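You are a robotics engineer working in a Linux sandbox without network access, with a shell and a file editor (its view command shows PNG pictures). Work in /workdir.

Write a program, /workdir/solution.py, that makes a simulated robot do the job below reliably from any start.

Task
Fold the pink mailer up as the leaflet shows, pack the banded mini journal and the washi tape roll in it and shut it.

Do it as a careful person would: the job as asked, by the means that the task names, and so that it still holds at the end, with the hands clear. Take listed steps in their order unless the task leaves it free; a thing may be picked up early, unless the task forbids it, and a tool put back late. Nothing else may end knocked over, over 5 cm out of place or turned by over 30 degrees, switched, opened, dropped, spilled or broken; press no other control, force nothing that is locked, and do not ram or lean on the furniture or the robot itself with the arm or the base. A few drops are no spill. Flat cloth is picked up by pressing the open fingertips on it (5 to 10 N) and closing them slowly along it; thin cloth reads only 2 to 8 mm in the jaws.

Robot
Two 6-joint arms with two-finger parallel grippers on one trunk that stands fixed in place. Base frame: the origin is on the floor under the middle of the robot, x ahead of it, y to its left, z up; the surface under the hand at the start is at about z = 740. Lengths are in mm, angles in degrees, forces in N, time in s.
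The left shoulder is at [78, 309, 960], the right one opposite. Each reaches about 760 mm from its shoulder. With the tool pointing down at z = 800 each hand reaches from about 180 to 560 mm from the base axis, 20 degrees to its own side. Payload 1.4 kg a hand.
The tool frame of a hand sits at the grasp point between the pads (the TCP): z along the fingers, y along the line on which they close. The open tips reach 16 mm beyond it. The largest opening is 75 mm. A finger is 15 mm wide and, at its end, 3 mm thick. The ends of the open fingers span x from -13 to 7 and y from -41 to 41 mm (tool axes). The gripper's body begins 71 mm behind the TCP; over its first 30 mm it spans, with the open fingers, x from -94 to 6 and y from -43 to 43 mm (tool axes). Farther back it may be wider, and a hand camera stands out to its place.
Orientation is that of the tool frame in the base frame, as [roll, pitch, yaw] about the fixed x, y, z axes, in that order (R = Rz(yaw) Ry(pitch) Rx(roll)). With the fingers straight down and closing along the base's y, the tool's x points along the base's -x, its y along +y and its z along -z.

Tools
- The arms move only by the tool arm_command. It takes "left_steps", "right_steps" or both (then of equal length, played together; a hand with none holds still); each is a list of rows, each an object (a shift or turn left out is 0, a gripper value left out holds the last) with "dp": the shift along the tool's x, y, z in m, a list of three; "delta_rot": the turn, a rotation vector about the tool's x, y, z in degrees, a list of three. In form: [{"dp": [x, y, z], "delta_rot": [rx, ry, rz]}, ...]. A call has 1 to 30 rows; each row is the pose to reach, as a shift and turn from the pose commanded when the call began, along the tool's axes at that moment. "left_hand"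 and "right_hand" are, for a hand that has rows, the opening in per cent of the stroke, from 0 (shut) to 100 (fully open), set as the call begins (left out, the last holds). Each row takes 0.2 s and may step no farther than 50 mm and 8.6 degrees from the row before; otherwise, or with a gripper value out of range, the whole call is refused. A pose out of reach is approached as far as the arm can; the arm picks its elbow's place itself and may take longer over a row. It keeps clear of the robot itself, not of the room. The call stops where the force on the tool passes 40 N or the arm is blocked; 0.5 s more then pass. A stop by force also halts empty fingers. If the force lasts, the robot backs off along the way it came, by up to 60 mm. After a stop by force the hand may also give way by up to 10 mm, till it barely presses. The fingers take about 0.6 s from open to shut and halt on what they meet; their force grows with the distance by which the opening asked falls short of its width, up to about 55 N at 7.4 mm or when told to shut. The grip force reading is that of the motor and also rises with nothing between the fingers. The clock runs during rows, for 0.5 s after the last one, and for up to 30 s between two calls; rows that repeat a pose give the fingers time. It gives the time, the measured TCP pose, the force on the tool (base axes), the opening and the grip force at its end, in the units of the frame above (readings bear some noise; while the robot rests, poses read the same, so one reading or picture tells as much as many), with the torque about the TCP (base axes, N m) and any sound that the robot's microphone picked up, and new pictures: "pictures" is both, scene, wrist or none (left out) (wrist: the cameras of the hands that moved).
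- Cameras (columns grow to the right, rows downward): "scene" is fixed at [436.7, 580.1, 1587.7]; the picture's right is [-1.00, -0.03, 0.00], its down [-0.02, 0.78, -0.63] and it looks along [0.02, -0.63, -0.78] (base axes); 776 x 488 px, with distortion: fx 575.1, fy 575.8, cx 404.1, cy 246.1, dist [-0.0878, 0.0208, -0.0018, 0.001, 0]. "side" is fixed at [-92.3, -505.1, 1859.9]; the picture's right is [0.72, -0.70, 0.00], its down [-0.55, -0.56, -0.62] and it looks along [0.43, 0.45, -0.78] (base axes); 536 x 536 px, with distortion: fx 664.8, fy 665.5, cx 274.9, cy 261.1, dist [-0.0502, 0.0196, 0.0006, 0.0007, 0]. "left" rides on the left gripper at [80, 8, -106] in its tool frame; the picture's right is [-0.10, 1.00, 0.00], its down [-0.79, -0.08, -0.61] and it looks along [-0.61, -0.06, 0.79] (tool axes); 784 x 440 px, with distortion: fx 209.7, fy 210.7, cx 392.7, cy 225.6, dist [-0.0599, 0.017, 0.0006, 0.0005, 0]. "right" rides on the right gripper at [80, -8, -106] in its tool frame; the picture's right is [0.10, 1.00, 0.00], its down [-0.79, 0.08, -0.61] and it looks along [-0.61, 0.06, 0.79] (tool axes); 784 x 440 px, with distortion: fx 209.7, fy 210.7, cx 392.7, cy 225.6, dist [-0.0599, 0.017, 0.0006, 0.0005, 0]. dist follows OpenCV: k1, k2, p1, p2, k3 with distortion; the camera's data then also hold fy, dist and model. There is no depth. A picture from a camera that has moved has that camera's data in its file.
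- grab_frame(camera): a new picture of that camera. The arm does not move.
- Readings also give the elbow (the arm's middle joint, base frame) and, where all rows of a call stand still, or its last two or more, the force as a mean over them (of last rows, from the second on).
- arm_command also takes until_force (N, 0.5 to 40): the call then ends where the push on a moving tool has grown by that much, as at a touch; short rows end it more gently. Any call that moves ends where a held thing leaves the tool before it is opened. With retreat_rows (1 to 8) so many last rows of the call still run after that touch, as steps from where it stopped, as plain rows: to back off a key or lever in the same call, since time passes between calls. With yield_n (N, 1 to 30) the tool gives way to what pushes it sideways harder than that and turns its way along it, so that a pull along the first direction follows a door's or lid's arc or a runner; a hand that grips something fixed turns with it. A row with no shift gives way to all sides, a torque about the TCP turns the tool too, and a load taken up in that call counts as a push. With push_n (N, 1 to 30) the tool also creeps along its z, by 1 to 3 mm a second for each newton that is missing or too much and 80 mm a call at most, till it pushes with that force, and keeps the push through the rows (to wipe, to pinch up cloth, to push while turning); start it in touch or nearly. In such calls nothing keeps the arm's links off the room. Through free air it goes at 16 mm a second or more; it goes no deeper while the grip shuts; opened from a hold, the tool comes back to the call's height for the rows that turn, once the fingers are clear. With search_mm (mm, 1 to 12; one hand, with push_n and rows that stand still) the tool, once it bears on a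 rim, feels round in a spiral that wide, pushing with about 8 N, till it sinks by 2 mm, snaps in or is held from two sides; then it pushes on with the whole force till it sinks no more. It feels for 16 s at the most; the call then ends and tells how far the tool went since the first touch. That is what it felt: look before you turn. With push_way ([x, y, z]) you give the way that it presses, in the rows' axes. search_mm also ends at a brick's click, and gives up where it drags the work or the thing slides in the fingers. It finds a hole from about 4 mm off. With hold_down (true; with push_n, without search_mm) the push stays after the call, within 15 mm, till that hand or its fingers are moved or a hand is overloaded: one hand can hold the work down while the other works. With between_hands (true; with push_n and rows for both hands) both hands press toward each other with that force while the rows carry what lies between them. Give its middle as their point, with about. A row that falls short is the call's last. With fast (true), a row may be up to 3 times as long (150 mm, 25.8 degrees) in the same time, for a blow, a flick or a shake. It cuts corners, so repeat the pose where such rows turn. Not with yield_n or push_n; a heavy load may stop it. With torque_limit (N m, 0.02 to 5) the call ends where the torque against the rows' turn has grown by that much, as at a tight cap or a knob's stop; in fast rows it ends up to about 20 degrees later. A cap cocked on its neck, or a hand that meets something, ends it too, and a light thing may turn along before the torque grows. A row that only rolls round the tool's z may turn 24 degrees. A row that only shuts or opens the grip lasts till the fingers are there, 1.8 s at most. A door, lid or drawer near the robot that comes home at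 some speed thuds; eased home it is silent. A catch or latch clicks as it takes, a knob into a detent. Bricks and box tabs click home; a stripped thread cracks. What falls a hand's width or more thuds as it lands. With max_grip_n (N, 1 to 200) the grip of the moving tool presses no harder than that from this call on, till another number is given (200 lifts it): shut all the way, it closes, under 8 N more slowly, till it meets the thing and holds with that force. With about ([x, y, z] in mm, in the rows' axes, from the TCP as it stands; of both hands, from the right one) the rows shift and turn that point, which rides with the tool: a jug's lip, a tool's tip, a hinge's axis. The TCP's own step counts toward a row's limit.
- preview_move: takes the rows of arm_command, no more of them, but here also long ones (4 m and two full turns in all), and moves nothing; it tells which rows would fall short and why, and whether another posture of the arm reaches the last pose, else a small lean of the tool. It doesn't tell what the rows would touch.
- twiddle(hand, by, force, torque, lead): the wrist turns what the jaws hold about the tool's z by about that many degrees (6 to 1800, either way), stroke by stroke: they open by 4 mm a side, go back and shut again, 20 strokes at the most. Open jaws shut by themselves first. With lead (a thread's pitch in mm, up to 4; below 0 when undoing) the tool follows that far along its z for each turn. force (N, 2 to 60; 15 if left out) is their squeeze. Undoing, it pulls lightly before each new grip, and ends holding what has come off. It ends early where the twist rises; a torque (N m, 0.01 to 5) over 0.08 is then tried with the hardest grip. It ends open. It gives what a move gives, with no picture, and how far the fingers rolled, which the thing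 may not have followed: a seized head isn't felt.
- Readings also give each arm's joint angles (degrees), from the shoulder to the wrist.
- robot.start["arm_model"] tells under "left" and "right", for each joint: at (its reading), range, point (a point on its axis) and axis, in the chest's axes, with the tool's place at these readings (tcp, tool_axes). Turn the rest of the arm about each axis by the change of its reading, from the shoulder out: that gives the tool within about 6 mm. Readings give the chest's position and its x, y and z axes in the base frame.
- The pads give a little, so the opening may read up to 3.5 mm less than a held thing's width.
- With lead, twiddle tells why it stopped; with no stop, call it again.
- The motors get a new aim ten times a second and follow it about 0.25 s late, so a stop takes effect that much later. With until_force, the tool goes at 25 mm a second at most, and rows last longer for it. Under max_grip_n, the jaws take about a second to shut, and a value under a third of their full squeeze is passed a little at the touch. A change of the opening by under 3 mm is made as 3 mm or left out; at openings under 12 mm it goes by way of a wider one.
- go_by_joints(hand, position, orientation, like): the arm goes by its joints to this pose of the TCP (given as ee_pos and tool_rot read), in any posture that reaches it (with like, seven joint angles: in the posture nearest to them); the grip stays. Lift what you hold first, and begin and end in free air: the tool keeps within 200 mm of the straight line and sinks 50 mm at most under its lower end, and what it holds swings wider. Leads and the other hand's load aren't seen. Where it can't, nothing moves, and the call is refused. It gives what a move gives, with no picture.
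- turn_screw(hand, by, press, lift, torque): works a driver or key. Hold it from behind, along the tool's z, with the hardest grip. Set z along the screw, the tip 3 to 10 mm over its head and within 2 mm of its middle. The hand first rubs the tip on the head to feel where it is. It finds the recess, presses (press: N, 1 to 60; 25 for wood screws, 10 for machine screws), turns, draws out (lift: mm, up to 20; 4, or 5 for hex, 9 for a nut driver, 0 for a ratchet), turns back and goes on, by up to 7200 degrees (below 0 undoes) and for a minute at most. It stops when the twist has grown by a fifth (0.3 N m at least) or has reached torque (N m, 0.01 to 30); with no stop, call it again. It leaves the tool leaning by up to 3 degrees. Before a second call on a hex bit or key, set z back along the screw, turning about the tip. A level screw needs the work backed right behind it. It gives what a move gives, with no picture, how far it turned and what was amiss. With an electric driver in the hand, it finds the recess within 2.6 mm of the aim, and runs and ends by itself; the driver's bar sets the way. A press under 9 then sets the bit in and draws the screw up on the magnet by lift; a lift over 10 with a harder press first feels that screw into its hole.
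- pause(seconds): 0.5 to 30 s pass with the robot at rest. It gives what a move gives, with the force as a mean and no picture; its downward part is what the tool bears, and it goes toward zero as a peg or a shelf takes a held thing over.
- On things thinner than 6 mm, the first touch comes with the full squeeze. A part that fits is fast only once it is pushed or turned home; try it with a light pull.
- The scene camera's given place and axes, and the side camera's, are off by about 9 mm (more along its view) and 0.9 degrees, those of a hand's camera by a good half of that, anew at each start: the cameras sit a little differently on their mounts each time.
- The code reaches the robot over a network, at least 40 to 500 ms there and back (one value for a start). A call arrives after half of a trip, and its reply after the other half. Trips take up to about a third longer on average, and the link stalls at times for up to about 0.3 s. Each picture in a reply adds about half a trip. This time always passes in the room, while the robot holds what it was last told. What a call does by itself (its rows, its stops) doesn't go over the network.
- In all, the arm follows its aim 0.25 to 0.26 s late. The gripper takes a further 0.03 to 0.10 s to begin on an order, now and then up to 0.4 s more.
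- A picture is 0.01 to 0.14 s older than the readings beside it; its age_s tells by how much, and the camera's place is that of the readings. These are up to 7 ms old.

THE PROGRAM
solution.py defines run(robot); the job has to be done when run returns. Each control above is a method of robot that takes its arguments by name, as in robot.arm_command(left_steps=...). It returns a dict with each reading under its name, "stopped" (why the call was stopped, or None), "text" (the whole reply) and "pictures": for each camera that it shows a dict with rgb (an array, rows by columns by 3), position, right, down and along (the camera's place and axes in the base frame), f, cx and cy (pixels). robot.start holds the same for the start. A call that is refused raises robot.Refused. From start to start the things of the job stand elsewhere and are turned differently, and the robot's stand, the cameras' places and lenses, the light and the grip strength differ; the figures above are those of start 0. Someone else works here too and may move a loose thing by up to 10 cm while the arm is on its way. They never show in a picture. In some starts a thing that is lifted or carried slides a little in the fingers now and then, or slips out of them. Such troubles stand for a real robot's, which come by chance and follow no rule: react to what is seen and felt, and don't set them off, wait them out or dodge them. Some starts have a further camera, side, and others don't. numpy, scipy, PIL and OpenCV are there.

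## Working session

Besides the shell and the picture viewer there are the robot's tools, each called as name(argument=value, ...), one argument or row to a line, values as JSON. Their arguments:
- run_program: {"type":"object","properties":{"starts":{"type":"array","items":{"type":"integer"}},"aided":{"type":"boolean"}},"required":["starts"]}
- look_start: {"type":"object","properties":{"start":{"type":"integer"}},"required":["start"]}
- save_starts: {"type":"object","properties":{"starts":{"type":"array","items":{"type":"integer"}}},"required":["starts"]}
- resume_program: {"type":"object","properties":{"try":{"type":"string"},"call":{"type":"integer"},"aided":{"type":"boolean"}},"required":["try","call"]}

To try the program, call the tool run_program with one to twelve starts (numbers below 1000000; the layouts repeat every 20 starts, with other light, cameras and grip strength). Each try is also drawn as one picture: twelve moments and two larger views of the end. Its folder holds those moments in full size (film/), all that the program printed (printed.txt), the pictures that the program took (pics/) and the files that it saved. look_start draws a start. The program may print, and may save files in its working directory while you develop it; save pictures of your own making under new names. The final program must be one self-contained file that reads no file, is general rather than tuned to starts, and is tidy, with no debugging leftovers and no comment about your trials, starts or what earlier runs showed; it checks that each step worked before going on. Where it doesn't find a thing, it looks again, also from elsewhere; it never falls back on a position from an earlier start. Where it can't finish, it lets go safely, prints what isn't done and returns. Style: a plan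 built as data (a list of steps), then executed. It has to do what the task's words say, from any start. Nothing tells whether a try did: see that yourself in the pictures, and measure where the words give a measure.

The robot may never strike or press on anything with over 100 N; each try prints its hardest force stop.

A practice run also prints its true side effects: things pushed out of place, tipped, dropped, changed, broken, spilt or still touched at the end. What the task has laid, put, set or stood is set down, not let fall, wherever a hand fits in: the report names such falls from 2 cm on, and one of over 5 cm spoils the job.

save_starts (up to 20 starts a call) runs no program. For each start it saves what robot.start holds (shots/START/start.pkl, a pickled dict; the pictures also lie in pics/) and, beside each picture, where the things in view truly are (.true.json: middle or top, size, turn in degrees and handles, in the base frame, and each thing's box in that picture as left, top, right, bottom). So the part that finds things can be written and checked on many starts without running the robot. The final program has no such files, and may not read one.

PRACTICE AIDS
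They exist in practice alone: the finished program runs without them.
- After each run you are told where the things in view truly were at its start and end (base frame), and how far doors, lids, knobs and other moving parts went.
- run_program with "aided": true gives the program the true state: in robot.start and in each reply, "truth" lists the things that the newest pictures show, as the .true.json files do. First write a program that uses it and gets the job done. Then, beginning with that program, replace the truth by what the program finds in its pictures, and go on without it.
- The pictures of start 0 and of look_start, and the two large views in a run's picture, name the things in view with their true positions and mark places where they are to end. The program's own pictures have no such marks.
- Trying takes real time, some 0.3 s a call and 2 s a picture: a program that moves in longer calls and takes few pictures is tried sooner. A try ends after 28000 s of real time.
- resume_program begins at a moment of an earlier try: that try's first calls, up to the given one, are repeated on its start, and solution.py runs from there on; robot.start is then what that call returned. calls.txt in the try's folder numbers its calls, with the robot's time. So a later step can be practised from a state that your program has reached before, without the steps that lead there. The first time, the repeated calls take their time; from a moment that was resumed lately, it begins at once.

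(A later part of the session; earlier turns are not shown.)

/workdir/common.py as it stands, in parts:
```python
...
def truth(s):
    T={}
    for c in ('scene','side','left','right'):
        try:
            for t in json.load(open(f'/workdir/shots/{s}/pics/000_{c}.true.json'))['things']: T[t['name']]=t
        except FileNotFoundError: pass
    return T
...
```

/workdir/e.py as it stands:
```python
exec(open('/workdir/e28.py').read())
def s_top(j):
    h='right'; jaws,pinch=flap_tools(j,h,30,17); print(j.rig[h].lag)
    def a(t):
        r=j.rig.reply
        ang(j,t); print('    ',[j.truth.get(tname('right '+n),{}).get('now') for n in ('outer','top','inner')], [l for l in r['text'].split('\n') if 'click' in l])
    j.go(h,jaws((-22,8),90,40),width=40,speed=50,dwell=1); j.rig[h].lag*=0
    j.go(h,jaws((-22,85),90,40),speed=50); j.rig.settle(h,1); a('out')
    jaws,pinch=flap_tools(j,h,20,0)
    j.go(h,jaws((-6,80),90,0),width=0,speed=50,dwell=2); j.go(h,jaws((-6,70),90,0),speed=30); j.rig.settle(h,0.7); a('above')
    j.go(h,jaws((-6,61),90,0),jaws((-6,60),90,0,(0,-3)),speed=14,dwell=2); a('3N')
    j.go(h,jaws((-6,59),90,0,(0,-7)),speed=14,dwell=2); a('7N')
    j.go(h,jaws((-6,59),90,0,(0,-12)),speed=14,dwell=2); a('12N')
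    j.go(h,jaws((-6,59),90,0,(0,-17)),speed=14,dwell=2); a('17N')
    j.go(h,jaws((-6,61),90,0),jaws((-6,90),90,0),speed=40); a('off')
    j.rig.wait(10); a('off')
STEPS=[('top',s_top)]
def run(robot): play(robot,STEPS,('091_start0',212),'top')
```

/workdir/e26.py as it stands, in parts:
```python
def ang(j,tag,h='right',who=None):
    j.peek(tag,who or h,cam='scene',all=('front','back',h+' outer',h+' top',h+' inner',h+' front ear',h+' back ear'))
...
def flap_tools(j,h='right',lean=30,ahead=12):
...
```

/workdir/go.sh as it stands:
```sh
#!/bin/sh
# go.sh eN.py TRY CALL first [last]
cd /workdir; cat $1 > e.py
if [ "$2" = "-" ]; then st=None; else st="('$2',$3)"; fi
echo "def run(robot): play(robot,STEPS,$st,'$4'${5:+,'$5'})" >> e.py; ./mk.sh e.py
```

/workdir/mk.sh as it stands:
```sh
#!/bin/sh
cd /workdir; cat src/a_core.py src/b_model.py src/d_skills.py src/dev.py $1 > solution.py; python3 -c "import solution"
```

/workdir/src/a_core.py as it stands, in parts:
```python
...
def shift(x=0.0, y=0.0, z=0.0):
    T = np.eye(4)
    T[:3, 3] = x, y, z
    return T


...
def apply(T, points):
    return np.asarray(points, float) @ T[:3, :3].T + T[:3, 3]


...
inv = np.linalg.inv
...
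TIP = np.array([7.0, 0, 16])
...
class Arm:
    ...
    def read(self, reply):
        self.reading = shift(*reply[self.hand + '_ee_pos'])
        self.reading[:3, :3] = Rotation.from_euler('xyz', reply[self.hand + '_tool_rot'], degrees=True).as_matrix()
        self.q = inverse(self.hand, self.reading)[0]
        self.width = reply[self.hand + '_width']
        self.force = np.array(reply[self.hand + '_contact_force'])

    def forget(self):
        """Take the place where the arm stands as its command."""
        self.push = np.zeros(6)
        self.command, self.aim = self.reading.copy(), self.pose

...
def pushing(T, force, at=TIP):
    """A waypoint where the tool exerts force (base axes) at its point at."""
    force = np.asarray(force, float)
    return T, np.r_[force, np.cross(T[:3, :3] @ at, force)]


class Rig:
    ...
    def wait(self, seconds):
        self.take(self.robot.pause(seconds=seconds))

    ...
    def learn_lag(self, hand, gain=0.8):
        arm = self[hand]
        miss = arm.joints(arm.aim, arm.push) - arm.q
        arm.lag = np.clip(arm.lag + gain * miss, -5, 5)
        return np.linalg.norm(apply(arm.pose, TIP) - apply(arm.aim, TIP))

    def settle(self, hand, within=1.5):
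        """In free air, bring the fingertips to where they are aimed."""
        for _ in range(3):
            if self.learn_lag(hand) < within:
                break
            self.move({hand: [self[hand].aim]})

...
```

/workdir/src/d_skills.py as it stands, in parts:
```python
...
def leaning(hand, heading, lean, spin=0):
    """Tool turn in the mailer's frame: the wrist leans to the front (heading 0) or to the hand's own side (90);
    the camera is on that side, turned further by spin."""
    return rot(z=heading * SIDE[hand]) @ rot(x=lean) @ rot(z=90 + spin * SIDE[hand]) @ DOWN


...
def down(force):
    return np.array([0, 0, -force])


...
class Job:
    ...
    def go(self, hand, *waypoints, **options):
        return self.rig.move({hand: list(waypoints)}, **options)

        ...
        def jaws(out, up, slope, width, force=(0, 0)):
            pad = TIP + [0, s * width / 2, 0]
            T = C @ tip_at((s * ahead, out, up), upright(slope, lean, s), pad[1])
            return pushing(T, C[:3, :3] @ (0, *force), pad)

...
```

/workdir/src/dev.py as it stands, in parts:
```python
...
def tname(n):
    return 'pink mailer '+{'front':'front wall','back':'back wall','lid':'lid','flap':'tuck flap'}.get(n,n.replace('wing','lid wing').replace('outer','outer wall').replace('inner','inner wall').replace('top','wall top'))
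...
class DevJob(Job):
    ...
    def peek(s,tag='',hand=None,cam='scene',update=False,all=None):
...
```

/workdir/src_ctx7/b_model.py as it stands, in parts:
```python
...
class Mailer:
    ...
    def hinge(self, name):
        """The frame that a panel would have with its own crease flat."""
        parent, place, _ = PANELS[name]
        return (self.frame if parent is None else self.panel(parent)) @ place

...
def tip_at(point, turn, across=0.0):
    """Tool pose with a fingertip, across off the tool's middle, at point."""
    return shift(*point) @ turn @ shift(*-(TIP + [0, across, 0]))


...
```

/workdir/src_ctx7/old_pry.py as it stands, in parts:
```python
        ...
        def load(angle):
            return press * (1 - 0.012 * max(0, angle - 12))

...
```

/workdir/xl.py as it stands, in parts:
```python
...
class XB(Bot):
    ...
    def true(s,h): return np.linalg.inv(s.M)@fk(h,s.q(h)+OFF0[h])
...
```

View /workdir/runs/093_start0/film.png

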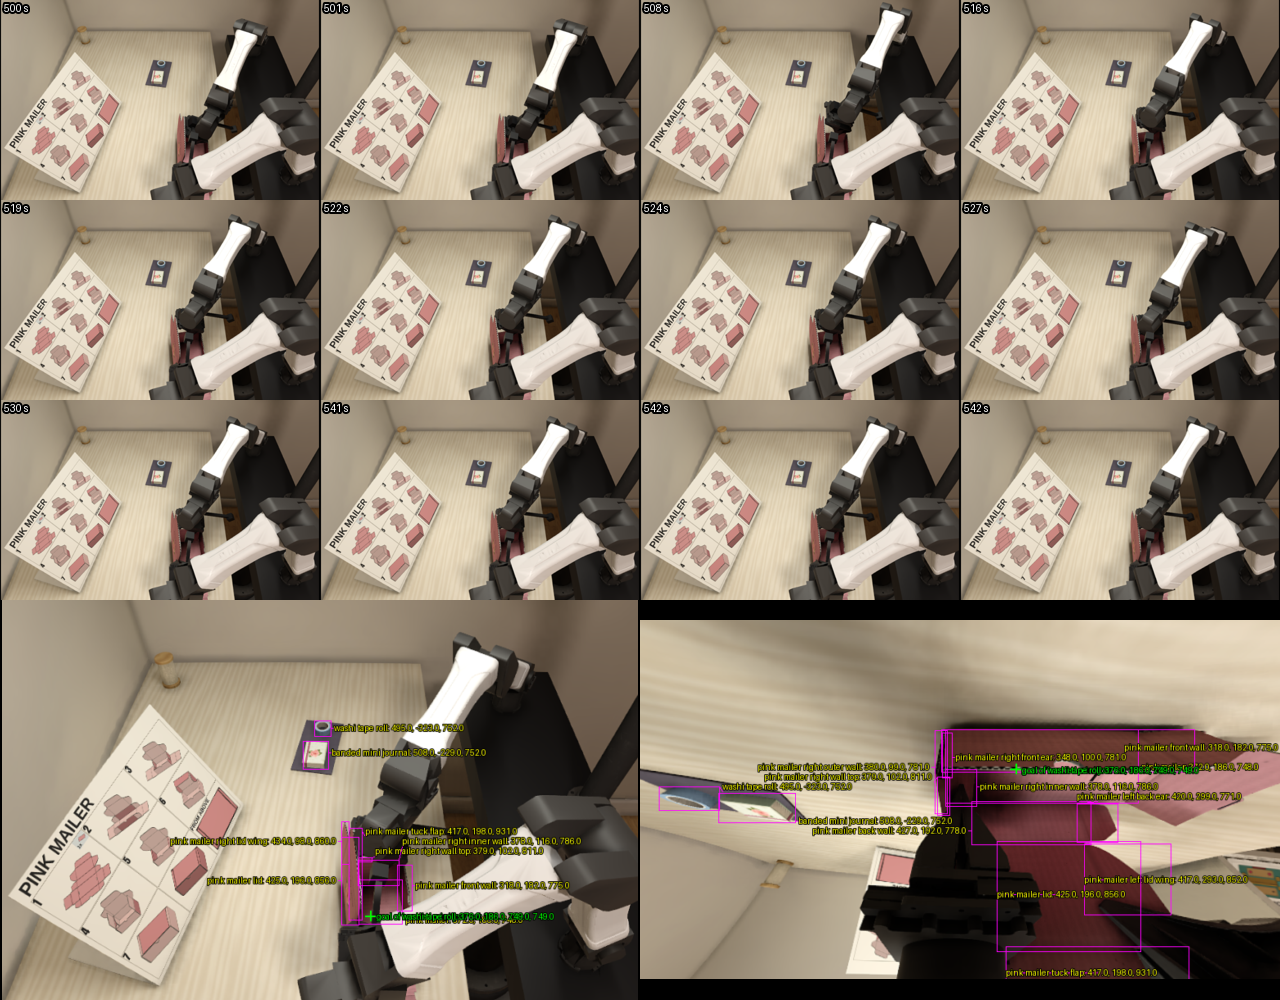

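```bash
cd /workdir; cat > e36.py <<'EOF'
exec(open('/workdir/e28.py').read())
def s_top(j):
    h='right'; jaws,pinch=flap_tools(j,h,30,17)
    def a(t):
        r=j.rig.reply
        ang(j,t); print('    ',[j.truth.get(tname('right '+n),{}).get('now') for n in ('outer','top','inner')], [l for l in r['text'].split('\n') if 'click' in l])
    j.go(h,jaws((-22,8),90,40),width=40,speed=50,dwell=1); j.rig[h].lag*=0
    j.go(h,jaws((-22,85),90,40),speed=50)
    def at(z,f=0): return pushing(j.box.frame@tip_at((83,-8,z),leaning(h,45,28,0))@shift(x=4),down(f))
    j.go(h,at(85),width=0,speed=50); j.go(h,at(72),speed=30); j.rig.settle(h,0.7); a('above')
    j.go(h,at(62),at(62,3),speed=14,dwell=2); a('3N')
    for f in (7,12,17): j.go(h,at(61,f),speed=14,dwell=2); a('%dN'%f)
    j.go(h,at(63),at(90),speed=40); a('off')
    j.rig.wait(10); a('off')
STEPS=[('top',s_top)]
EOF
./go.sh e36.py 091_start0 212 top
```

```text
(no output)
```

resume_program(
  try="091_start0",
  call=212,
  aided=true,
)

```text
start 0: the program ran to its end; ended at 544 s after 22 calls; force stops 1, the hardest at 40 N; side effects: mailer lid is still touched; mailer left dust is still touched; mailer right side is still touched; picture: runs/094_start0/film.png
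truly, at the start (base frame, mm): pink mailer middle [390.0, 70.0, 741.0], turned -108.0 degrees; banded mini journal middle [508.0, -229.0, 752.0], turned -5.0 degrees; pink mailer inside top [394.0, 69.0, 743.0], turned -108.0 degrees; washi tape roll middle [495.0, -323.0, 752.0], turned 171.0 degrees; order board middle [503.0, -269.0, 742.0], turned -9.0 degrees; pink mailer right inner wall middle [333.0, -102.0, 741.0], turned to -0.0 degrees (shut 90.0, open 0.0); pink mailer right wall top middle [343.0, -72.0, 741.0], turned to -0.0 degrees (shut 90.0, open 0.0); pink mailer right back ear middle [431.0, -57.0, 741.0], turned to 0.0 degrees (shut 90.0, open 0.0); pink mailer right outer wall middle [353.0, -42.0, 741.0], turned to -0.0 degrees (shut 90.0, open 0.0); pink mailer right lid wing middle [511.0, -73.0, 741.0], turned to 0.0 degrees (shut 90.0, open 0.0); pink mailer right front ear middle [281.0, -7.0, 741.0], turned to -0.0 degrees (shut 90.0, open 0.0); pink mailer left front ear middle [349.0, 197.0, 741.0], turned to -0.0 degrees (shut 90.0, open 0.0); pink mailer back wall middle [467.0, 45.0, 741.0], turned to -0.0 degrees (shut 90.0, open 0.0); pink mailer left inner wall middle [447.0, 242.0, 741.0], turned to -0.0 degrees (shut 90.0, open 0.0); pink mailer lid middle [542.0, 20.0, 741.0], turned to -0.0 degrees (shut 90.0, open 0.0); pink mailer left wall top middle [437.0, 212.0, 741.0], turned to -0.0 degrees (shut 90.0, open 0.0)
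truly, at the end (base frame, mm): pink mailer middle [354.0, 219.0, 750.0], turned -91.0 degrees; banded mini journal middle [508.0, -229.0, 752.0], turned -5.0 degrees; pink mailer inside top [359.0, 219.0, 750.0], turned -91.0 degrees; washi tape roll middle [495.0, -323.0, 752.0], turned 171.0 degrees; pink mailer right front ear middle [327.0, 134.0, 784.0], turned to 90.0 degrees (shut 90.0, open 0.0); pink mailer left lid wing middle [415.0, 316.0, 846.0], turned to 1.5 degrees (shut 90.0, open 0.0); pink mailer right wall top middle [363.0, 134.0, 809.0], turned to 51.2 degrees (shut 90.0, open 0.0); pink mailer right outer wall middle [358.0, 131.0, 778.0], turned to 90.4 degrees (shut 90.0, open 0.0); pink mailer right inner wall middle [362.0, 162.0, 799.0], turned to 64.3 degrees (shut 90.0, open 0.0); pink mailer lid middle [415.0, 218.0, 846.0], turned to 27.0 degrees (shut 90.0, open 0.0); pink mailer tuck flap middle [403.0, 218.0, 920.0], turned to 0.3 degrees (shut 90.0, open 0.0); pink mailer right back ear middle [392.0, 134.0, 775.0], turned to 90.1 degrees (shut 90.0, open 0.0); pink mailer front wall middle [305.0, 219.0, 786.0], turned to 84.1 degrees (shut 90.0, open 0.0); pink mailer right lid wing middle [414.0, 120.0, 846.0], turned to 0.1 degrees (shut 90.0, open 0.0); pink mailer back wall middle [414.0, 218.0, 769.0], turned to 81.2 degrees (shut 90.0, open 0.0); pink mailer left front ear middle [304.0, 327.0, 785.0], turned to -4.4 degrees (shut 90.0, open 0.0)
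truly, parts that move: pink mailer right inner wall turns from 90 (shut) to 0 (open) degrees: -0 at the start, -0 to 109.1 on the way, 64.3 at the end; pink mailer right wall top turns from 90 (shut) to 0 (open) degrees: -0 at the start, -0 to 69.9 on the way, 51.2 at the end; pink mailer right back ear turns from 90 (shut) to 0 (open) degrees: 0 at the start, 0 to 91.4 on the way, 90.1 at the end; pink mailer right outer wall turns from 90 (shut) to 0 (open) degrees: -0 at the start, -0 to 90.4 on the way, 90.4 at the end; pink mailer right lid wing turns from 90 (shut) to 0 (open) degrees: 0 at the start, 0 to 0.1 on the way, 0.1 at the end; pink mailer right front ear turns from 90 (shut) to 0 (open) degrees: -0 at the start, -0 to 90 on the way, 90 at the end; pink mailer left front ear turns from 90 (shut) to 0 (open) degrees: -0 at the start, -4.4 to -0 on the way, -4.4 at the end; pink mailer back wall turns from 90 (shut) to 0 (open) degrees: -0 at the start, -0 to 85.3 on the way, 81.2 at the end
220 above front=85 back=85 ro=90 rt=70 ri=108 rfe=89 rbe=90 moved [-12   2   5  -6   0   1] | err [ 4.  14.5  7.8] F [11.7  1.3  8.1] w 0.0
     [89.7, 69.8, 107.9] []
222 3N front=85 back=85 ro=90 rt=70 ri=108 rfe=89 rbe=89 moved [-16   2  11 -13   0   1] | err [-2.5 19.3 13.6] F [11.8  1.7 11.9] w 0.0
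     [89.7, 69.9, 107.6] []
224 7N front=85 back=85 ro=90 rt=70 ri=107 rfe=89 rbe=89 moved [-20   2  16 -19   0   1] | err [-7.1 20.2  8.4] F [10.   2.2 12.9] w 0.0
     [89.7, 69.9, 107.3] []
225 STOP stopped in row 4 (right hand): the force on the tool passed its limit 
227 12N front=84 back=74 ro=89 rt=52 ri=65 rfe=89 rbe=91 moved [-21   2   0   0   0   0] | err [ 0.1 -0.2 -0.1] F [0.8 0.2 1.1] w 0.0
     [89.4, 51.6, 64.7] []
229 17N front=84 back=74 ro=88 rt=52 ri=65 rfe=89 rbe=89 moved [-20   2  -1   0   0   0] | err [ 17.8 -35.  -56.5] F [0.7 3.8 9.3] w 0.0
     [88.3, 51.6, 64.6] []
231 off front=84 back=81 ro=90 rt=51 ri=64 rfe=90 rbe=90 moved [-19  -2   8  -9   0  -1] | err [ -0.  -34.7 -40.5] F [ 3.5  0.1 -1.8] w 0.0
     [90.4, 51.2, 64.4] []
233 off front=84 back=81 ro=90 rt=51 ri=64 rfe=90 rbe=90 moved [-19  -3   8  -9   0  -1] | err [  0.1 -34.8 -40.5] F [ 3.4  0.9 -2.1] w 0.0
     [90.4, 51.2, 64.3] []
234 look back=81 lid=27 rt=51 ri=64 moved [-19  -3   8  -9   0  -1]
MARK 234 top
    [354 219 -91  -9   0  -1] front=84 back=81 lid=27 lfe=-4 lbe=-8 li=44 rfe=90 rbe=90 ro=90 rt=51 ri=64
```

```bash
cd /workdir; cat > e36.py <<'EOF'
exec(open('/workdir/e28.py').read())
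def s_top(j):
    h='right'; jaws,pinch=flap_tools(j,h,30,17)
    def a(t):
        r=j.rig.reply
        ang(j,t); print('    ',[j.truth.get(tname('right '+n),{}).get('now') for n in ('outer','top','inner')], [l for l in r['text'].split('\n') if 'click' in l])
    j.go(h,jaws((-22,8),90,40),width=40,speed=50,dwell=1); j.rig[h].lag*=0
    j.go(h,jaws((-22,82),90,40),speed=50); j.rig.settle(h,1)
    j.go(h,jaws((-6,78),90,0),width=0,speed=50,dwell=2); j.go(h,jaws((-6,70),90,0),speed=30); j.rig.settle(h,0.7); a('above')
    j.go(h,jaws((-6,62),90,0),jaws((-6,61),90,0,(0,-3)),speed=14,dwell=2); a('3N')
    for f in (7,11,15): j.go(h,jaws((-6,60),90,0,(0,-f)),speed=14,dwell=2); a('%dN'%f)
    j.go(h,jaws((-6,62),90,0),jaws((-6,80),90,0),speed=40); a('off')
    j.rig.wait(10); a('off')
STEPS=[('top',s_top)]
EOF
./go.sh e36.py 091_start0 212 top
```

```text
(no output)
```

resume_program(
  try="091_start0",
  call=212,
  aided=true,
)

```text
start 0: the program ran to its end; ended at 538 s after 23 calls; force stops 0; side effects: mailer lid is still touched; mailer left dust is still touched; mailer right roll is still touched; picture: runs/095_start0/film.png
truly, at the start (base frame, mm): pink mailer middle [390.0, 70.0, 741.0], turned -108.0 degrees; banded mini journal middle [508.0, -229.0, 752.0], turned -5.0 degrees; pink mailer inside top [394.0, 69.0, 743.0], turned -108.0 degrees; washi tape roll middle [495.0, -323.0, 752.0], turned 171.0 degrees; order board middle [503.0, -269.0, 742.0], turned -9.0 degrees; pink mailer right inner wall middle [333.0, -102.0, 741.0], turned to -0.0 degrees (shut 90.0, open 0.0); pink mailer right wall top middle [343.0, -72.0, 741.0], turned to -0.0 degrees (shut 90.0, open 0.0); pink mailer right back ear middle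 [431.0, -57.0, 741.0], turned to 0.0 degrees (shut 90.0, open 0.0); pink mailer right outer wall middle [353.0, -42.0, 741.0], turned to -0.0 degrees (shut 90.0, open 0.0); pink mailer right lid wing middle [511.0, -73.0, 741.0], turned to 0.0 degrees (shut 90.0, open 0.0); pink mailer right front ear middle [281.0, -7.0, 741.0], turned to -0.0 degrees (shut 90.0, open 0.0); pink mailer left front ear middle [349.0, 197.0, 741.0], turned to -0.0 degrees (shut 90.0, open 0.0); pink mailer back wall middle [467.0, 45.0, 741.0], turned to -0.0 degrees (shut 90.0, open 0.0); pink mailer left inner wall middle [447.0, 242.0, 741.0], turned to -0.0 degrees (shut 90.0, open 0.0); pink mailer lid middle [542.0, 20.0, 741.0], turned to -0.0 degrees (shut 90.0, open 0.0); pink mailer left wall top middle [437.0, 212.0, 741.0], turned to -0.0 degrees (shut 90.0, open 0.0)
truly, at the end (base frame, mm): pink mailer middle [357.0, 199.0, 741.0], turned -89.0 degrees; banded mini journal middle [508.0, -229.0, 752.0], turned -5.0 degrees; pink mailer inside top [361.0, 199.0, 743.0], turned -89.0 degrees; washi tape roll middle [495.0, -323.0, 752.0], turned 171.0 degrees; pink mailer right wall top middle [358.0, 114.0, 801.0], turned to 70.8 degrees (shut 90.0, open 0.0); pink mailer left lid wing middle [406.0, 298.0, 849.0], turned to 0.2 degrees (shut 90.0, open 0.0); pink mailer right inner wall middle [358.0, 119.0, 774.0], turned to 105.3 degrees (shut 90.0, open 0.0); pink mailer right front ear middle [326.0, 114.0, 771.0], turned to 89.4 degrees (shut 90.0, open 0.0); pink mailer right outer wall middle [358.0, 111.0, 771.0], turned to 89.5 degrees (shut 90.0, open 0.0); pink mailer right back ear middle [389.0, 115.0, 771.0], turned to 89.4 degrees (shut 90.0, open 0.0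); pink mailer right lid wing middle [408.0, 102.0, 849.0], turned to 0.1 degrees (shut 90.0, open 0.0); pink mailer lid middle [407.0, 200.0, 849.0], turned to 11.4 degrees (shut 90.0, open 0.0); pink mailer tuck flap middle [398.0, 200.0, 924.0], turned to -0.0 degrees (shut 90.0, open 0.0); pink mailer front wall middle [303.0, 199.0, 770.0], turned to 84.9 degrees (shut 90.0, open 0.0); pink mailer left back ear middle [412.0, 307.0, 769.0], turned to -7.8 degrees (shut 90.0, open 0.0); pink mailer back wall middle [411.0, 200.0, 771.0], turned to 85.3 degrees (shut 90.0, open 0.0)
truly, parts that move: pink mailer right inner wall turns from 90 (shut) to 0 (open) degrees: -0 at the start, -0 to 109.1 on the way, 105.3 at the end; pink mailer right wall top turns from 90 (shut) to 0 (open) degrees: -0 at the start, -0 to 70.9 on the way, 70.8 at the end; pink mailer right back ear turns from 90 (shut) to 0 (open) degrees: 0 at the start, 0 to 89.5 on the way, 89.4 at the end; pink mailer right outer wall turns from 90 (shut) to 0 (open) degrees: -0 at the start, -0 to 89.8 on the way, 89.5 at the end; pink mailer right lid wing turns from 90 (shut) to 0 (open) degrees: 0 at the start, 0 to 0.1 on the way, 0.1 at the end; pink mailer right front ear turns from 90 (shut) to 0 (open) degrees: -0 at the start, -0 to 89.5 on the way, 89.4 at the end; pink mailer left front ear turns from 90 (shut) to 0 (open) degrees: -0 at the start, -0 to -0 on the way, -0 at the end; pink mailer back wall turns from 90 (shut) to 0 (open) degrees: -0 at the start, -0 to 85.3 on the way, 85.3 at the end
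222 above front=85 back=85 ro=90 rt=70 ri=108 rfe=89 rbe=90 | err [ 0.6 -0.4 -1.9] F [-0.4 -0.9 -0. ] w 0.0
     [89.7, 69.9, 107.8] []
224 3N front=85 back=85 ro=90 rt=70 ri=107 rfe=89 rbe=89 | err [ 0.6 -0.5  1.8] F [-0.9  0.1  5.9] w 0.0
     [89.7, 70.4, 107.0] []
226 7N front=85 back=85 ro=90 rt=71 ri=107 rfe=89 rbe=89 | err [-0.  -0.9  2.5] F [-0.5 -0.1  8.2] w 0.0
     [89.7, 70.6, 106.7] []
228 11N front=85 back=85 ro=90 rt=71 ri=106 rfe=89 rbe=89 | err [-0.8 -0.8  2.8] F [-1.1  0.  12.7] w 0.0
     [89.6, 70.8, 106.3] []
229 !! right hand out of reach, approached as far as the arm can: row 3 (row 3: the arm would meet the robot's body; short by 10.0 mm and 1.0 degrees)
230 15N front=85 back=85 ro=90 rt=71 ri=106 rfe=89 rbe=89 | err [0. 0. 0.] F [-0.9  0.2 14.2] w 0.0
     [89.6, 70.9, 106.1] []
232 off front=85 back=85 ro=90 rt=71 ri=106 rfe=89 rbe=89 | err [  3.4  -3.6 -20.3] F [ 2.2 -0.8  8. ] w 0.0
     [89.6, 70.7, 106.2] []
234 off front=85 back=85 ro=90 rt=71 ri=105 rfe=89 rbe=89 | err [  3.5  -3.6 -20.4] F [ 2.4 -0.8  9.5] w 0.0
     [89.5, 70.8, 105.3] []
235 look ri=105
MARK 235 top
    [357 199 -89   0   0  -1] front=85 back=85 lid=11 lfe=-4 lbe=-8 li=44 rfe=89 rbe=89 ro=90 rt=71 ri=105
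```

```bash
cd /workdir
cat > e36.py <<'EOF'
exec(open('/workdir/e28.py').read())
def s_top(j):
    h='right'; jaws,pinch=flap_tools(j,h,30,17); C=j.box.hinge(h+' outer'); a=j.rig[h]
    def where(t):
        r=j.rig.reply; T=inv(C)@a.pose; f=r['right_finger_force']; j.peek(t+' A%s sl%.0f grip %.1f'%(apply(T,TIP+[0,a.width/2,0])[1:],np.degrees(np.arctan2(-T[2,2],-T[1,2])),f),h)
        v=[j.truth.get(tname('right '+n),{}).get('now') for n in ('outer','top','inner')]; print('      ',v,[l for l in r['text'].split('\n') if 'click' in l]); return (v[1] or 0)>80
    j.go(h,jaws((-16,22),91,29),speed=20); j.rig.learn_lag(h,0.7)
    for w in (11,8,):
        j.go(h,jaws((-8,20),91,9),speed=15,width=w,max_grip_n=200,dwell=6); where('w%.1f'%w)
    for f in (6,12,17):
        j.go(h,jaws((-8,14),91,9,(0,-f)),speed=10,dwell=3)
        if where('%d down'%f): break
    j.go(h,jaws((-8,12),91,9),speed=10); j.go(h,jaws((-18,12),91,30),width=30,dwell=3); where('open')
STEPS=[('top',s_top)]
EOF
./go.sh e36.py 091_start0 212 top
```

```text
(no output)
```

resume_program(
  try="091_start0",
  call=212,
  aided=true,
)

```text
start 0: the program ran to its end; ended at 520 s after 15 calls; force stops 0; side effects: mailer is still touched; mailer lid is still touched; mailer left dust is still touched; picture: runs/096_start0/film.png
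truly, at the start (base frame, mm): pink mailer middle [390.0, 70.0, 741.0], turned -108.0 degrees; banded mini journal middle [508.0, -229.0, 752.0], turned -5.0 degrees; pink mailer inside top [394.0, 69.0, 743.0], turned -108.0 degrees; washi tape roll middle [495.0, -323.0, 752.0], turned 171.0 degrees; order board middle [503.0, -269.0, 742.0], turned -9.0 degrees; pink mailer right inner wall middle [333.0, -102.0, 741.0], turned to -0.0 degrees (shut 90.0, open 0.0); pink mailer right wall top middle [343.0, -72.0, 741.0], turned to -0.0 degrees (shut 90.0, open 0.0); pink mailer right back ear middle [431.0, -57.0, 741.0], turned to 0.0 degrees (shut 90.0, open 0.0); pink mailer right outer wall middle [353.0, -42.0, 741.0], turned to -0.0 degrees (shut 90.0, open 0.0); pink mailer right lid wing middle [511.0, -73.0, 741.0], turned to 0.0 degrees (shut 90.0, open 0.0); pink mailer right front ear middle [281.0, -7.0, 741.0], turned to -0.0 degrees (shut 90.0, open 0.0); pink mailer left front ear middle [349.0, 197.0, 741.0], turned to -0.0 degrees (shut 90.0, open 0.0); pink mailer back wall middle [467.0, 45.0, 741.0], turned to -0.0 degrees (shut 90.0, open 0.0); pink mailer left inner wall middle [447.0, 242.0, 741.0], turned to -0.0 degrees (shut 90.0, open 0.0); pink mailer lid middle [542.0, 20.0, 741.0], turned to -0.0 degrees (shut 90.0, open 0.0); pink mailer left wall top middle [437.0, 212.0, 741.0], turned to -0.0 degrees (shut 90.0, open 0.0)
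truly, at the end (base frame, mm): pink mailer middle [356.0, 197.0, 741.0], turned -89.0 degrees; banded mini journal middle [508.0, -229.0, 752.0], turned -5.0 degrees; pink mailer inside top [360.0, 197.0, 743.0], turned -89.0 degrees; washi tape roll middle [495.0, -323.0, 752.0], turned 171.0 degrees; pink mailer right front ear middle [324.0, 111.0, 772.0], turned to 89.4 degrees (shut 90.0, open 0.0); pink mailer right outer wall middle [357.0, 108.0, 771.0], turned to 89.6 degrees (shut 90.0, open 0.0); pink mailer right inner wall middle [357.0, 115.0, 773.0], turned to 101.6 degrees (shut 90.0, open 0.0); pink mailer left lid wing middle [406.0, 296.0, 849.0], turned to -0.3 degrees (shut 90.0, open 0.0); pink mailer right wall top middle [357.0, 112.0, 800.0], turned to 77.5 degrees (shut 90.0, open 0.0); pink mailer right back ear middle [389.0, 112.0, 771.0], turned to 89.4 degrees (shut 90.0, open 0.0); pink mailer lid middle [407.0, 198.0, 849.0], turned to 12.1 degrees (shut 90.0, open 0.0); pink mailer tuck flap middle [399.0, 198.0, 924.0], turned to -0.0 degrees (shut 90.0, open 0.0); pink mailer front wall middle [300.0, 196.0, 770.0], turned to 82.2 degrees (shut 90.0, open 0.0); pink mailer left back ear middle [411.0, 305.0, 769.0], turned to -7.8 degrees (shut 90.0, open 0.0); pink mailer right lid wing middle [409.0, 100.0, 849.0], turned to 0.1 degrees (shut 90.0, open 0.0); pink mailer back wall middle [410.0, 198.0, 771.0], turned to 84.3 degrees (shut 90.0, open 0.0)
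truly, parts that move: pink mailer right inner wall turns from 90 (shut) to 0 (open) degrees: -0 at the start, -0 to 109.1 on the way, 101.6 at the end; pink mailer right wall top turns from 90 (shut) to 0 (open) degrees: -0 at the start, -0 to 77.5 on the way, 77.5 at the end; pink mailer right back ear turns from 90 (shut) to 0 (open) degrees: 0 at the start, 0 to 90 on the way, 89.4 at the end; pink mailer right outer wall turns from 90 (shut) to 0 (open) degrees: -0 at the start, -0 to 90.4 on the way, 89.6 at the end; pink mailer right lid wing turns from 90 (shut) to 0 (open) degrees: 0 at the start, 0 to 0.1 on the way, 0.1 at the end; pink mailer right front ear turns from 90 (shut) to 0 (open) degrees: -0 at the start, -0 to 90 on the way, 89.4 at the end; pink mailer left front ear turns from 90 (shut) to 0 (open) degrees: -0 at the start, -0 to -0 on the way, -0 at the end; pink mailer back wall turns from 90 (shut) to 0 (open) degrees: -0 at the start, -0 to 86.2 on the way, 84.3 at the end
215 w11.0 A[-5.2 14.1] sl92 grip 0.9 rt=75 ri=104 moved [ 3 -1  2 -2  0  1] | err [ 3.6 -4.4 -5.8] F [ 0.3 -0.2 -0.8] w 10.7
       [89.7, 74.8, 104.2] []
217 w8.0 A[-4.5 14.3] sl92 grip 13.1 rt=76 ri=104 moved [ 3 -1  2 -2  0  0] | err [ 3.6 -5.  -5.6] F [-1.2 -0.1  0. ] w 9.3
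       [90.3, 75.9, 104.4] []
219 6 down A[-4.7 12.9] sl91 grip 12.9 rt=76 ri=104 moved [ 2 -1  1 -1  0  1] | err [ 3.3 -4.6 -1.1] F [-0.  -0.9  3.8] w 9.0
       [90.3, 76.1, 104.2] []
220 !! right hand out of reach, approached as far as the arm can: row 4 (row 4: the arm would meet the robot's body; short by 8.0 mm and 1.0 degrees)
221 12 down A[-3.9  7.8] sl92 grip 13.4 rt=77 ri=103 moved [ 2 -1 -1  0  0  1] | err [0. 0. 0.] F [-0.5 -0.4 10.1] w 9.3
       [90.4, 77.1, 103.2] []
222 !! right hand out of reach, approached as far as the arm can: row 1 (row 1: the arm would meet the robot's body; short by 9.0 mm and 1.0 degrees)
223 17 down A[-3.8  7.6] sl92 grip 13.9 rt=77 ri=103 moved [ 2 -1 -1  0  0  1] | err [0. 0. 0.] F [ 0.1  0.8 10.5] w 9.3
       [90.4, 77.2, 103.1] []
226 open A[-6.9  0.7] sl93 grip 0.1 front=82 rt=78 ri=102 moved [ 2 -1 -1  0  0  0] | err [ 11.2 -11.6 -10.7] F [-0.  -0.8  5.8] w 30.2
       [89.6, 77.5, 101.6] []
227 look front=82 rt=78 ri=102 moved [ 2 -1 -1  0  0  0]
MARK 227 top
    [356 197 -89   0   0  -2] front=82 back=84 lid=12 lfe=-4 lbe=-8 li=44 rfe=89 rbe=89 ro=90 rt=78 ri=102
```

```bash
cd /workdir; cat > e36.py <<'EOF'
exec(open('/workdir/e28.py').read())
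def s_top(j):
    h='right'; jaws,pinch=flap_tools(j,h,28,17); j.rig[h].lag*=0
    def a(t):
        r=j.rig.reply
        ang(j,t); print('    ',[j.truth.get(tname('right '+n),{}).get('now') for n in ('outer','top','inner')], [l for l in r['text'].split('\n') if 'click' in l])
    j.rig[h].forget(); j.go(h,jaws((-22,8),90,40),width=40,speed=50,dwell=1)
    j.go(h,jaws((-22,82),90,40),speed=50); j.rig.settle(h,1); a('out')
    j.go(h,jaws((-6,78),90,0),width=0,speed=50,dwell=2); j.go(h,jaws((-6,70),90,0),speed=30); j.rig.settle(h,0.7)
    j.go(h,jaws((-6,62),90,0),jaws((-6,61),90,0,(0,-3)),speed=14,dwell=2); a('3N')
    for f in (7,11,14): j.go(h,jaws((-6,61),90,0,(0,-f)),speed=14,dwell=2); a('%dN'%f)
    j.rig[h].lag*=0; j.go(h,jaws((-6,62),90,0),jaws((-6,90),90,0),speed=40); a('off')
    j.rig.wait(10); a('off')
STEPS=[('top',s_top)]
EOF
./go.sh e36.py 096_start0 227 top
```

```text
(no output)
```

resume_program(
  try="096_start0",
  call=227,
  aided=true,
)

```text
start 0: the program ran to its end; ended at 559 s after 24 calls; force stops 0; side effects: mailer lid is still touched; mailer left dust is still touched; picture: runs/097_start0/film.png
truly, at the start (base frame, mm): pink mailer middle [390.0, 70.0, 741.0], turned -108.0 degrees; banded mini journal middle [508.0, -229.0, 752.0], turned -5.0 degrees; pink mailer inside top [394.0, 69.0, 743.0], turned -108.0 degrees; washi tape roll middle [495.0, -323.0, 752.0], turned 171.0 degrees; order board middle [503.0, -269.0, 742.0], turned -9.0 degrees; pink mailer right inner wall middle [333.0, -102.0, 741.0], turned to -0.0 degrees (shut 90.0, open 0.0); pink mailer right wall top middle [343.0, -72.0, 741.0], turned to -0.0 degrees (shut 90.0, open 0.0); pink mailer right back ear middle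 [431.0, -57.0, 741.0], turned to 0.0 degrees (shut 90.0, open 0.0); pink mailer right outer wall middle [353.0, -42.0, 741.0], turned to -0.0 degrees (shut 90.0, open 0.0); pink mailer right lid wing middle [511.0, -73.0, 741.0], turned to 0.0 degrees (shut 90.0, open 0.0); pink mailer right front ear middle [281.0, -7.0, 741.0], turned to -0.0 degrees (shut 90.0, open 0.0); pink mailer left front ear middle [349.0, 197.0, 741.0], turned to -0.0 degrees (shut 90.0, open 0.0); pink mailer back wall middle [467.0, 45.0, 741.0], turned to -0.0 degrees (shut 90.0, open 0.0); pink mailer left inner wall middle [447.0, 242.0, 741.0], turned to -0.0 degrees (shut 90.0, open 0.0); pink mailer lid middle [542.0, 20.0, 741.0], turned to -0.0 degrees (shut 90.0, open 0.0); pink mailer left wall top middle [437.0, 212.0, 741.0], turned to -0.0 degrees (shut 90.0, open 0.0)
truly, at the end (base frame, mm): pink mailer middle [352.0, 197.0, 744.0], turned -89.0 degrees; banded mini journal middle [508.0, -229.0, 752.0], turned -5.0 degrees; pink mailer inside top [356.0, 197.0, 745.0], turned -89.0 degrees; washi tape roll middle [495.0, -323.0, 752.0], turned 171.0 degrees; pink mailer right wall top middle [356.0, 112.0, 801.0], turned to 94.8 degrees (shut 90.0, open 0.0); pink mailer left lid wing middle [402.0, 296.0, 849.0], turned to -0.3 degrees (shut 90.0, open 0.0); pink mailer right front ear middle [325.0, 112.0, 773.0], turned to 89.4 degrees (shut 90.0, open 0.0); pink mailer right outer wall middle [355.0, 109.0, 773.0], turned to 89.5 degrees (shut 90.0, open 0.0); pink mailer right inner wall middle [355.0, 116.0, 773.0], turned to 84.4 degrees (shut 90.0, open 0.0); pink mailer right lid wing middle [405.0, 100.0, 849.0], turned to 0.1 degrees (shut 90.0, open 0.0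); pink mailer lid middle [404.0, 198.0, 849.0], turned to 9.8 degrees (shut 90.0, open 0.0); pink mailer right back ear middle [385.0, 113.0, 771.0], turned to 89.4 degrees (shut 90.0, open 0.0); pink mailer tuck flap middle [397.0, 198.0, 924.0], turned to -0.4 degrees (shut 90.0, open 0.0); pink mailer front wall middle [301.0, 197.0, 774.0], turned to 88.4 degrees (shut 90.0, open 0.0); pink mailer left back ear middle [407.0, 305.0, 769.0], turned to -7.8 degrees (shut 90.0, open 0.0); pink mailer back wall middle [406.0, 198.0, 771.0], turned to 87.9 degrees (shut 90.0, open 0.0)
truly, parts that move: pink mailer right inner wall turns from 90 (shut) to 0 (open) degrees: -0 at the start, -0 to 109.1 on the way, 84.4 at the end; pink mailer right wall top turns from 90 (shut) to 0 (open) degrees: -0 at the start, -0 to 94.9 on the way, 94.8 at the end; pink mailer right back ear turns from 90 (shut) to 0 (open) degrees: 0 at the start, 0 to 90 on the way, 89.4 at the end; pink mailer right outer wall turns from 90 (shut) to 0 (open) degrees: -0 at the start, -0 to 90.4 on the way, 89.5 at the end; pink mailer right lid wing turns from 90 (shut) to 0 (open) degrees: 0 at the start, 0 to 0.1 on the way, 0.1 at the end; pink mailer right front ear turns from 90 (shut) to 0 (open) degrees: -0 at the start, -0 to 90 on the way, 89.4 at the end; pink mailer left front ear turns from 90 (shut) to 0 (open) degrees: -0 at the start, -0 to -0 on the way, -0 at the end; pink mailer back wall turns from 90 (shut) to 0 (open) degrees: -0 at the start, -0 to 87.9 on the way, 87.9 at the end
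233 out front=82 back=86 ro=90 rt=78 ri=101 rfe=89 rbe=89 moved [ 0 -3  4 -4  0  0] | err [ 1.1 -0.4 -0. ] F [-0.1  0.  -0.3] w 40.3
     [89.6, 78.2, 100.9] []
240 3N front=82 back=82 ro=90 rt=80 ri=99 rfe=89 rbe=89 moved [ 0 -3  0  0  0  0] | err [-0.9 -2.3  1.3] F [ 1.2 -0.   4.3] w 0.0
     [89.5, 79.7, 99.4] []
241 !! heard: click
242 7N front=88 back=84 ro=90 rt=81 ri=98 rfe=89 rbe=89 moved [ 0 -3  0  0  0  0] | err [-1.3 -2.4  1.2] F [ 1.6 -1.3  7. ] w 0.0
     [89.6, 80.9, 98.3] ['heard: click']
244 11N front=88 back=85 ro=90 rt=94 ri=85 rfe=89 rbe=89 moved [ 0 -3  0  0  0  0] | err [-1.8 -2.2 -0.3] F [ 0.2 -0.7 11.6] w 0.0
     [89.5, 94.4, 84.9] []
246 14N front=88 back=85 ro=90 rt=95 ri=84 rfe=89 rbe=89 moved [ 0 -3  0  0  0  0] | err [-1.7 -1.9 -0.1] F [-0.5  0.  14. ] w 0.0
     [89.5, 94.9, 84.4] []
248 off front=88 back=88 ro=90 rt=95 ri=84 rfe=89 rbe=89 moved [ 0 -3  2 -2  0  0] | err [ 14.1  -7.3 -19.6] F [ 3.9 -2.7  0. ] w 0.0
     [89.5, 94.9, 84.4] []
250 off front=88 back=88 ro=90 rt=95 ri=84 rfe=89 rbe=89 moved [ 0 -3  3 -2  0  0] | err [ 14.2  -7.3 -20.5] F [ 2.4 -2.1  0.4] w 0.0
     [89.5, 94.8, 84.4] []
251 look front=88 back=88 rt=95 ri=84 moved [ 0 -3  3 -2  0  0]
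MARK 251 top
    [352 197 -89  -2   0  -2] front=88 back=88 lid=10 lfe=-4 lbe=-8 li=44 rfe=89 rbe=89 ro=90 rt=95 ri=84
```

```bash
cd /workdir
python3 - <<'EOF'
import json,glob
t=json.load(open('start0/pics/000_scene.true.json')) if glob.glob('start0/pics/000_scene.true.json') else json.load(open(sorted(glob.glob('shots/0/pics/*scene.true.json'))[0]))
t=t if isinstance(t,list) else t.get('things',t)
for x in t: print({k:v for k,v in x.items() if k not in ('box','shut_open','moves')})
EOF
ls runs/097_start0/pics | head -3; cat c5.py
```

```text
{'name': 'pink mailer', 'centre': [390.0, 70.0, 741.0], 'size': [176.0, 103.0, 3.0], 'yaw': -108.0, 'tilt': 0, 'foot_top_z': [740.0, 743.0]}
{'name': 'banded mini journal', 'centre': [508.0, -229.0, 752.0], 'size': [53.0, 74.0, 16.0], 'yaw': -5.0, 'tilt': 0, 'foot_top_z': [744.0, 760.0]}
{'name': 'pink mailer inside', 'top': [394.0, 69.0, 743.0], 'size': [132.0, 76.0], 'yaw': -108.0}
{'name': 'washi tape roll', 'centre': [495.0, -323.0, 752.0], 'size': [42.0, 42.0, 16.0], 'yaw': 171.0, 'tilt': 0, 'foot_top_z': [744.0, 760.0]}
{'name': 'order board', 'centre': [503.0, -269.0, 742.0], 'size': [100.0, 180.0, 4.0], 'yaw': -9.0, 'tilt': 0, 'foot_top_z': [740.0, 744.0]}
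{'name': 'pink mailer right inner wall', 'centre': [333.0, -102.0, 741.0], 'handles': [[327.0, -122.0, 741.0]], 'axis': [-0.95, 0.31, 0.0], 'pivot': [342.0, -75.0, 741.0], 'now': -0.0}
{'name': 'pink mailer right wall top', 'centre': [343.0, -72.0, 741.0], 'axis': [-0.95, 0.31, 0.0], 'pivot': [344.0, -69.0, 741.0], 'now': -0.0}
{'name': 'pink mailer right back ear', 'centre': [431.0, -57.0, 741.0], 'handles': [[422.0, -72.0, 741.0]], 'axis': [-0.95, 0.31, 0.0], 'pivot': [441.0, -36.0, 741.0], 'now': 0.0}
{'name': 'pink mailer right outer wall', 'centre': [353.0, -42.0, 741.0], 'axis': [-0.95, 0.31, 0.0], 'pivot': [362.0, -14.0, 741.0], 'now': -0.0}
{'name': 'pink mailer right lid wing', 'centre': [511.0, -73.0, 741.0], 'handles': [[514.0, -96.0, 741.0]], 'axis': [-0.95, 0.31, 0.0], 'pivot': [516.0, -53.0, 741.0], 'now': 0.0}
{'name': 'pink mailer right front ear', 'centre': [281.0, -7.0, 741.0], 'handles': [[280.0, -24.0, 741.0]], 'axis': [-0.95, 0.31, 0.0], 'pivot': [286.0, 15.0, 741.0], 'now': -0.0}
{'name': 'pink mailer left front ear', 'centre': [349.0, 197.0, 741.0], 'handles': [[358.0, 212.0, 741.0]], 'axis': [0.95, -0.31, 0.0], 'pivot': [340.0, 176.0, 741.0], 'now': -0.0}
{'name': 'pink mailer back wall', 'centre': [467.0, 45.0, 741.0], 'axis': [-0.31, -0.95, 0.0], 'pivot': [439.0, 54.0, 741.0], 'now': -0.0}
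{'name': 'pink mailer left inner wall', 'centre': [447.0, 242.0, 741.0], 'handles': [[454.0, 262.0, 741.0]], 'axis': [0.95, -0.31, 0.0], 'pivot': [438.0, 215.0, 741.0], 'now': -0.0}
{'name': 'pink mailer lid', 'centre': [542.0, 20.0, 741.0], 'axis': [-0.31, -0.95, 0.0], 'pivot': [494.0, 35.0, 741.0], 'now': -0.0}
{'name': 'pink mailer left wall top', 'centre': [437.0, 212.0, 741.0], 'axis': [0.95, -0.31, 0.0], 'pivot': [436.0, 209.0, 741.0], 'now': -0.0}
270_scene.json
270_scene.png
276_scene.json
from vlib import *
DOUBT=np.r_[12,6,6,.7,1,.7, 1,1,1,3,1.5,2.5, 4,4,6,.5,.5,.5]
class A(Arm):
    def __init__(s,h): s.hand=h
def cal(h,d):
    arm=A(h); eye=inv(d[0]['reading'])@d[0]['given']; W=[np.linalg.cholesky(inv(x['cov']+np.diag([.4]*3+[.1]*3)**2)).T for x in d]
    def res(v):
        arm.calibrate(v*DOUBT); return np.r_[np.concatenate([w@gap(arm.place(x['q'])@arm.mount@eye,x['true']) for x,w in zip(d,W)]),v]
    f=least_squares(res,np.zeros(18),loss='soft_l1',f_scale=2); arm.calibrate(f.x*DOUBT); return arm,eye
rng=np.random.default_rng(0)
for s in (0,13):
    D,_=pickle.load(open('cal%d.pkl'%s,'rb')); E={}
    for h in HANDS:
        d=[x for x in D if x['hand']==h and x['good']/x['n']>0.85]; arm,eye=cal(h,d); E[h]=arm.errors
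        r=np.array([apply(x['true']@inv(arm.mount@eye),TIP)-apply(arm.place(x['q']),TIP) for x in d])
        print(s,h,arm.errors,'rms',r.std(0),'read-true tip rms',np.sqrt(np.mean([(apply(arm.place(x['q']),TIP)-apply(x['reading'],TIP))**2 for x in d],0)))
        for n in (6,10,16):
            e=[]
            for k in range(5):
                b,_=cal(h,[d[i] for i in rng.choice(len(d),n,replace=False)]); e+=[np.r_[apply(b.place(x['q']),TIP)-apply(arm.place(x['q']),TIP),apply(b.mount,TIP)-apply(arm.mount,TIP)] for x in d]
            print('   n',n,np.sqrt(np.mean(np.square(e),0)))
    pickle.dump(E,open('err%d.pkl'%s,'wb'))
```

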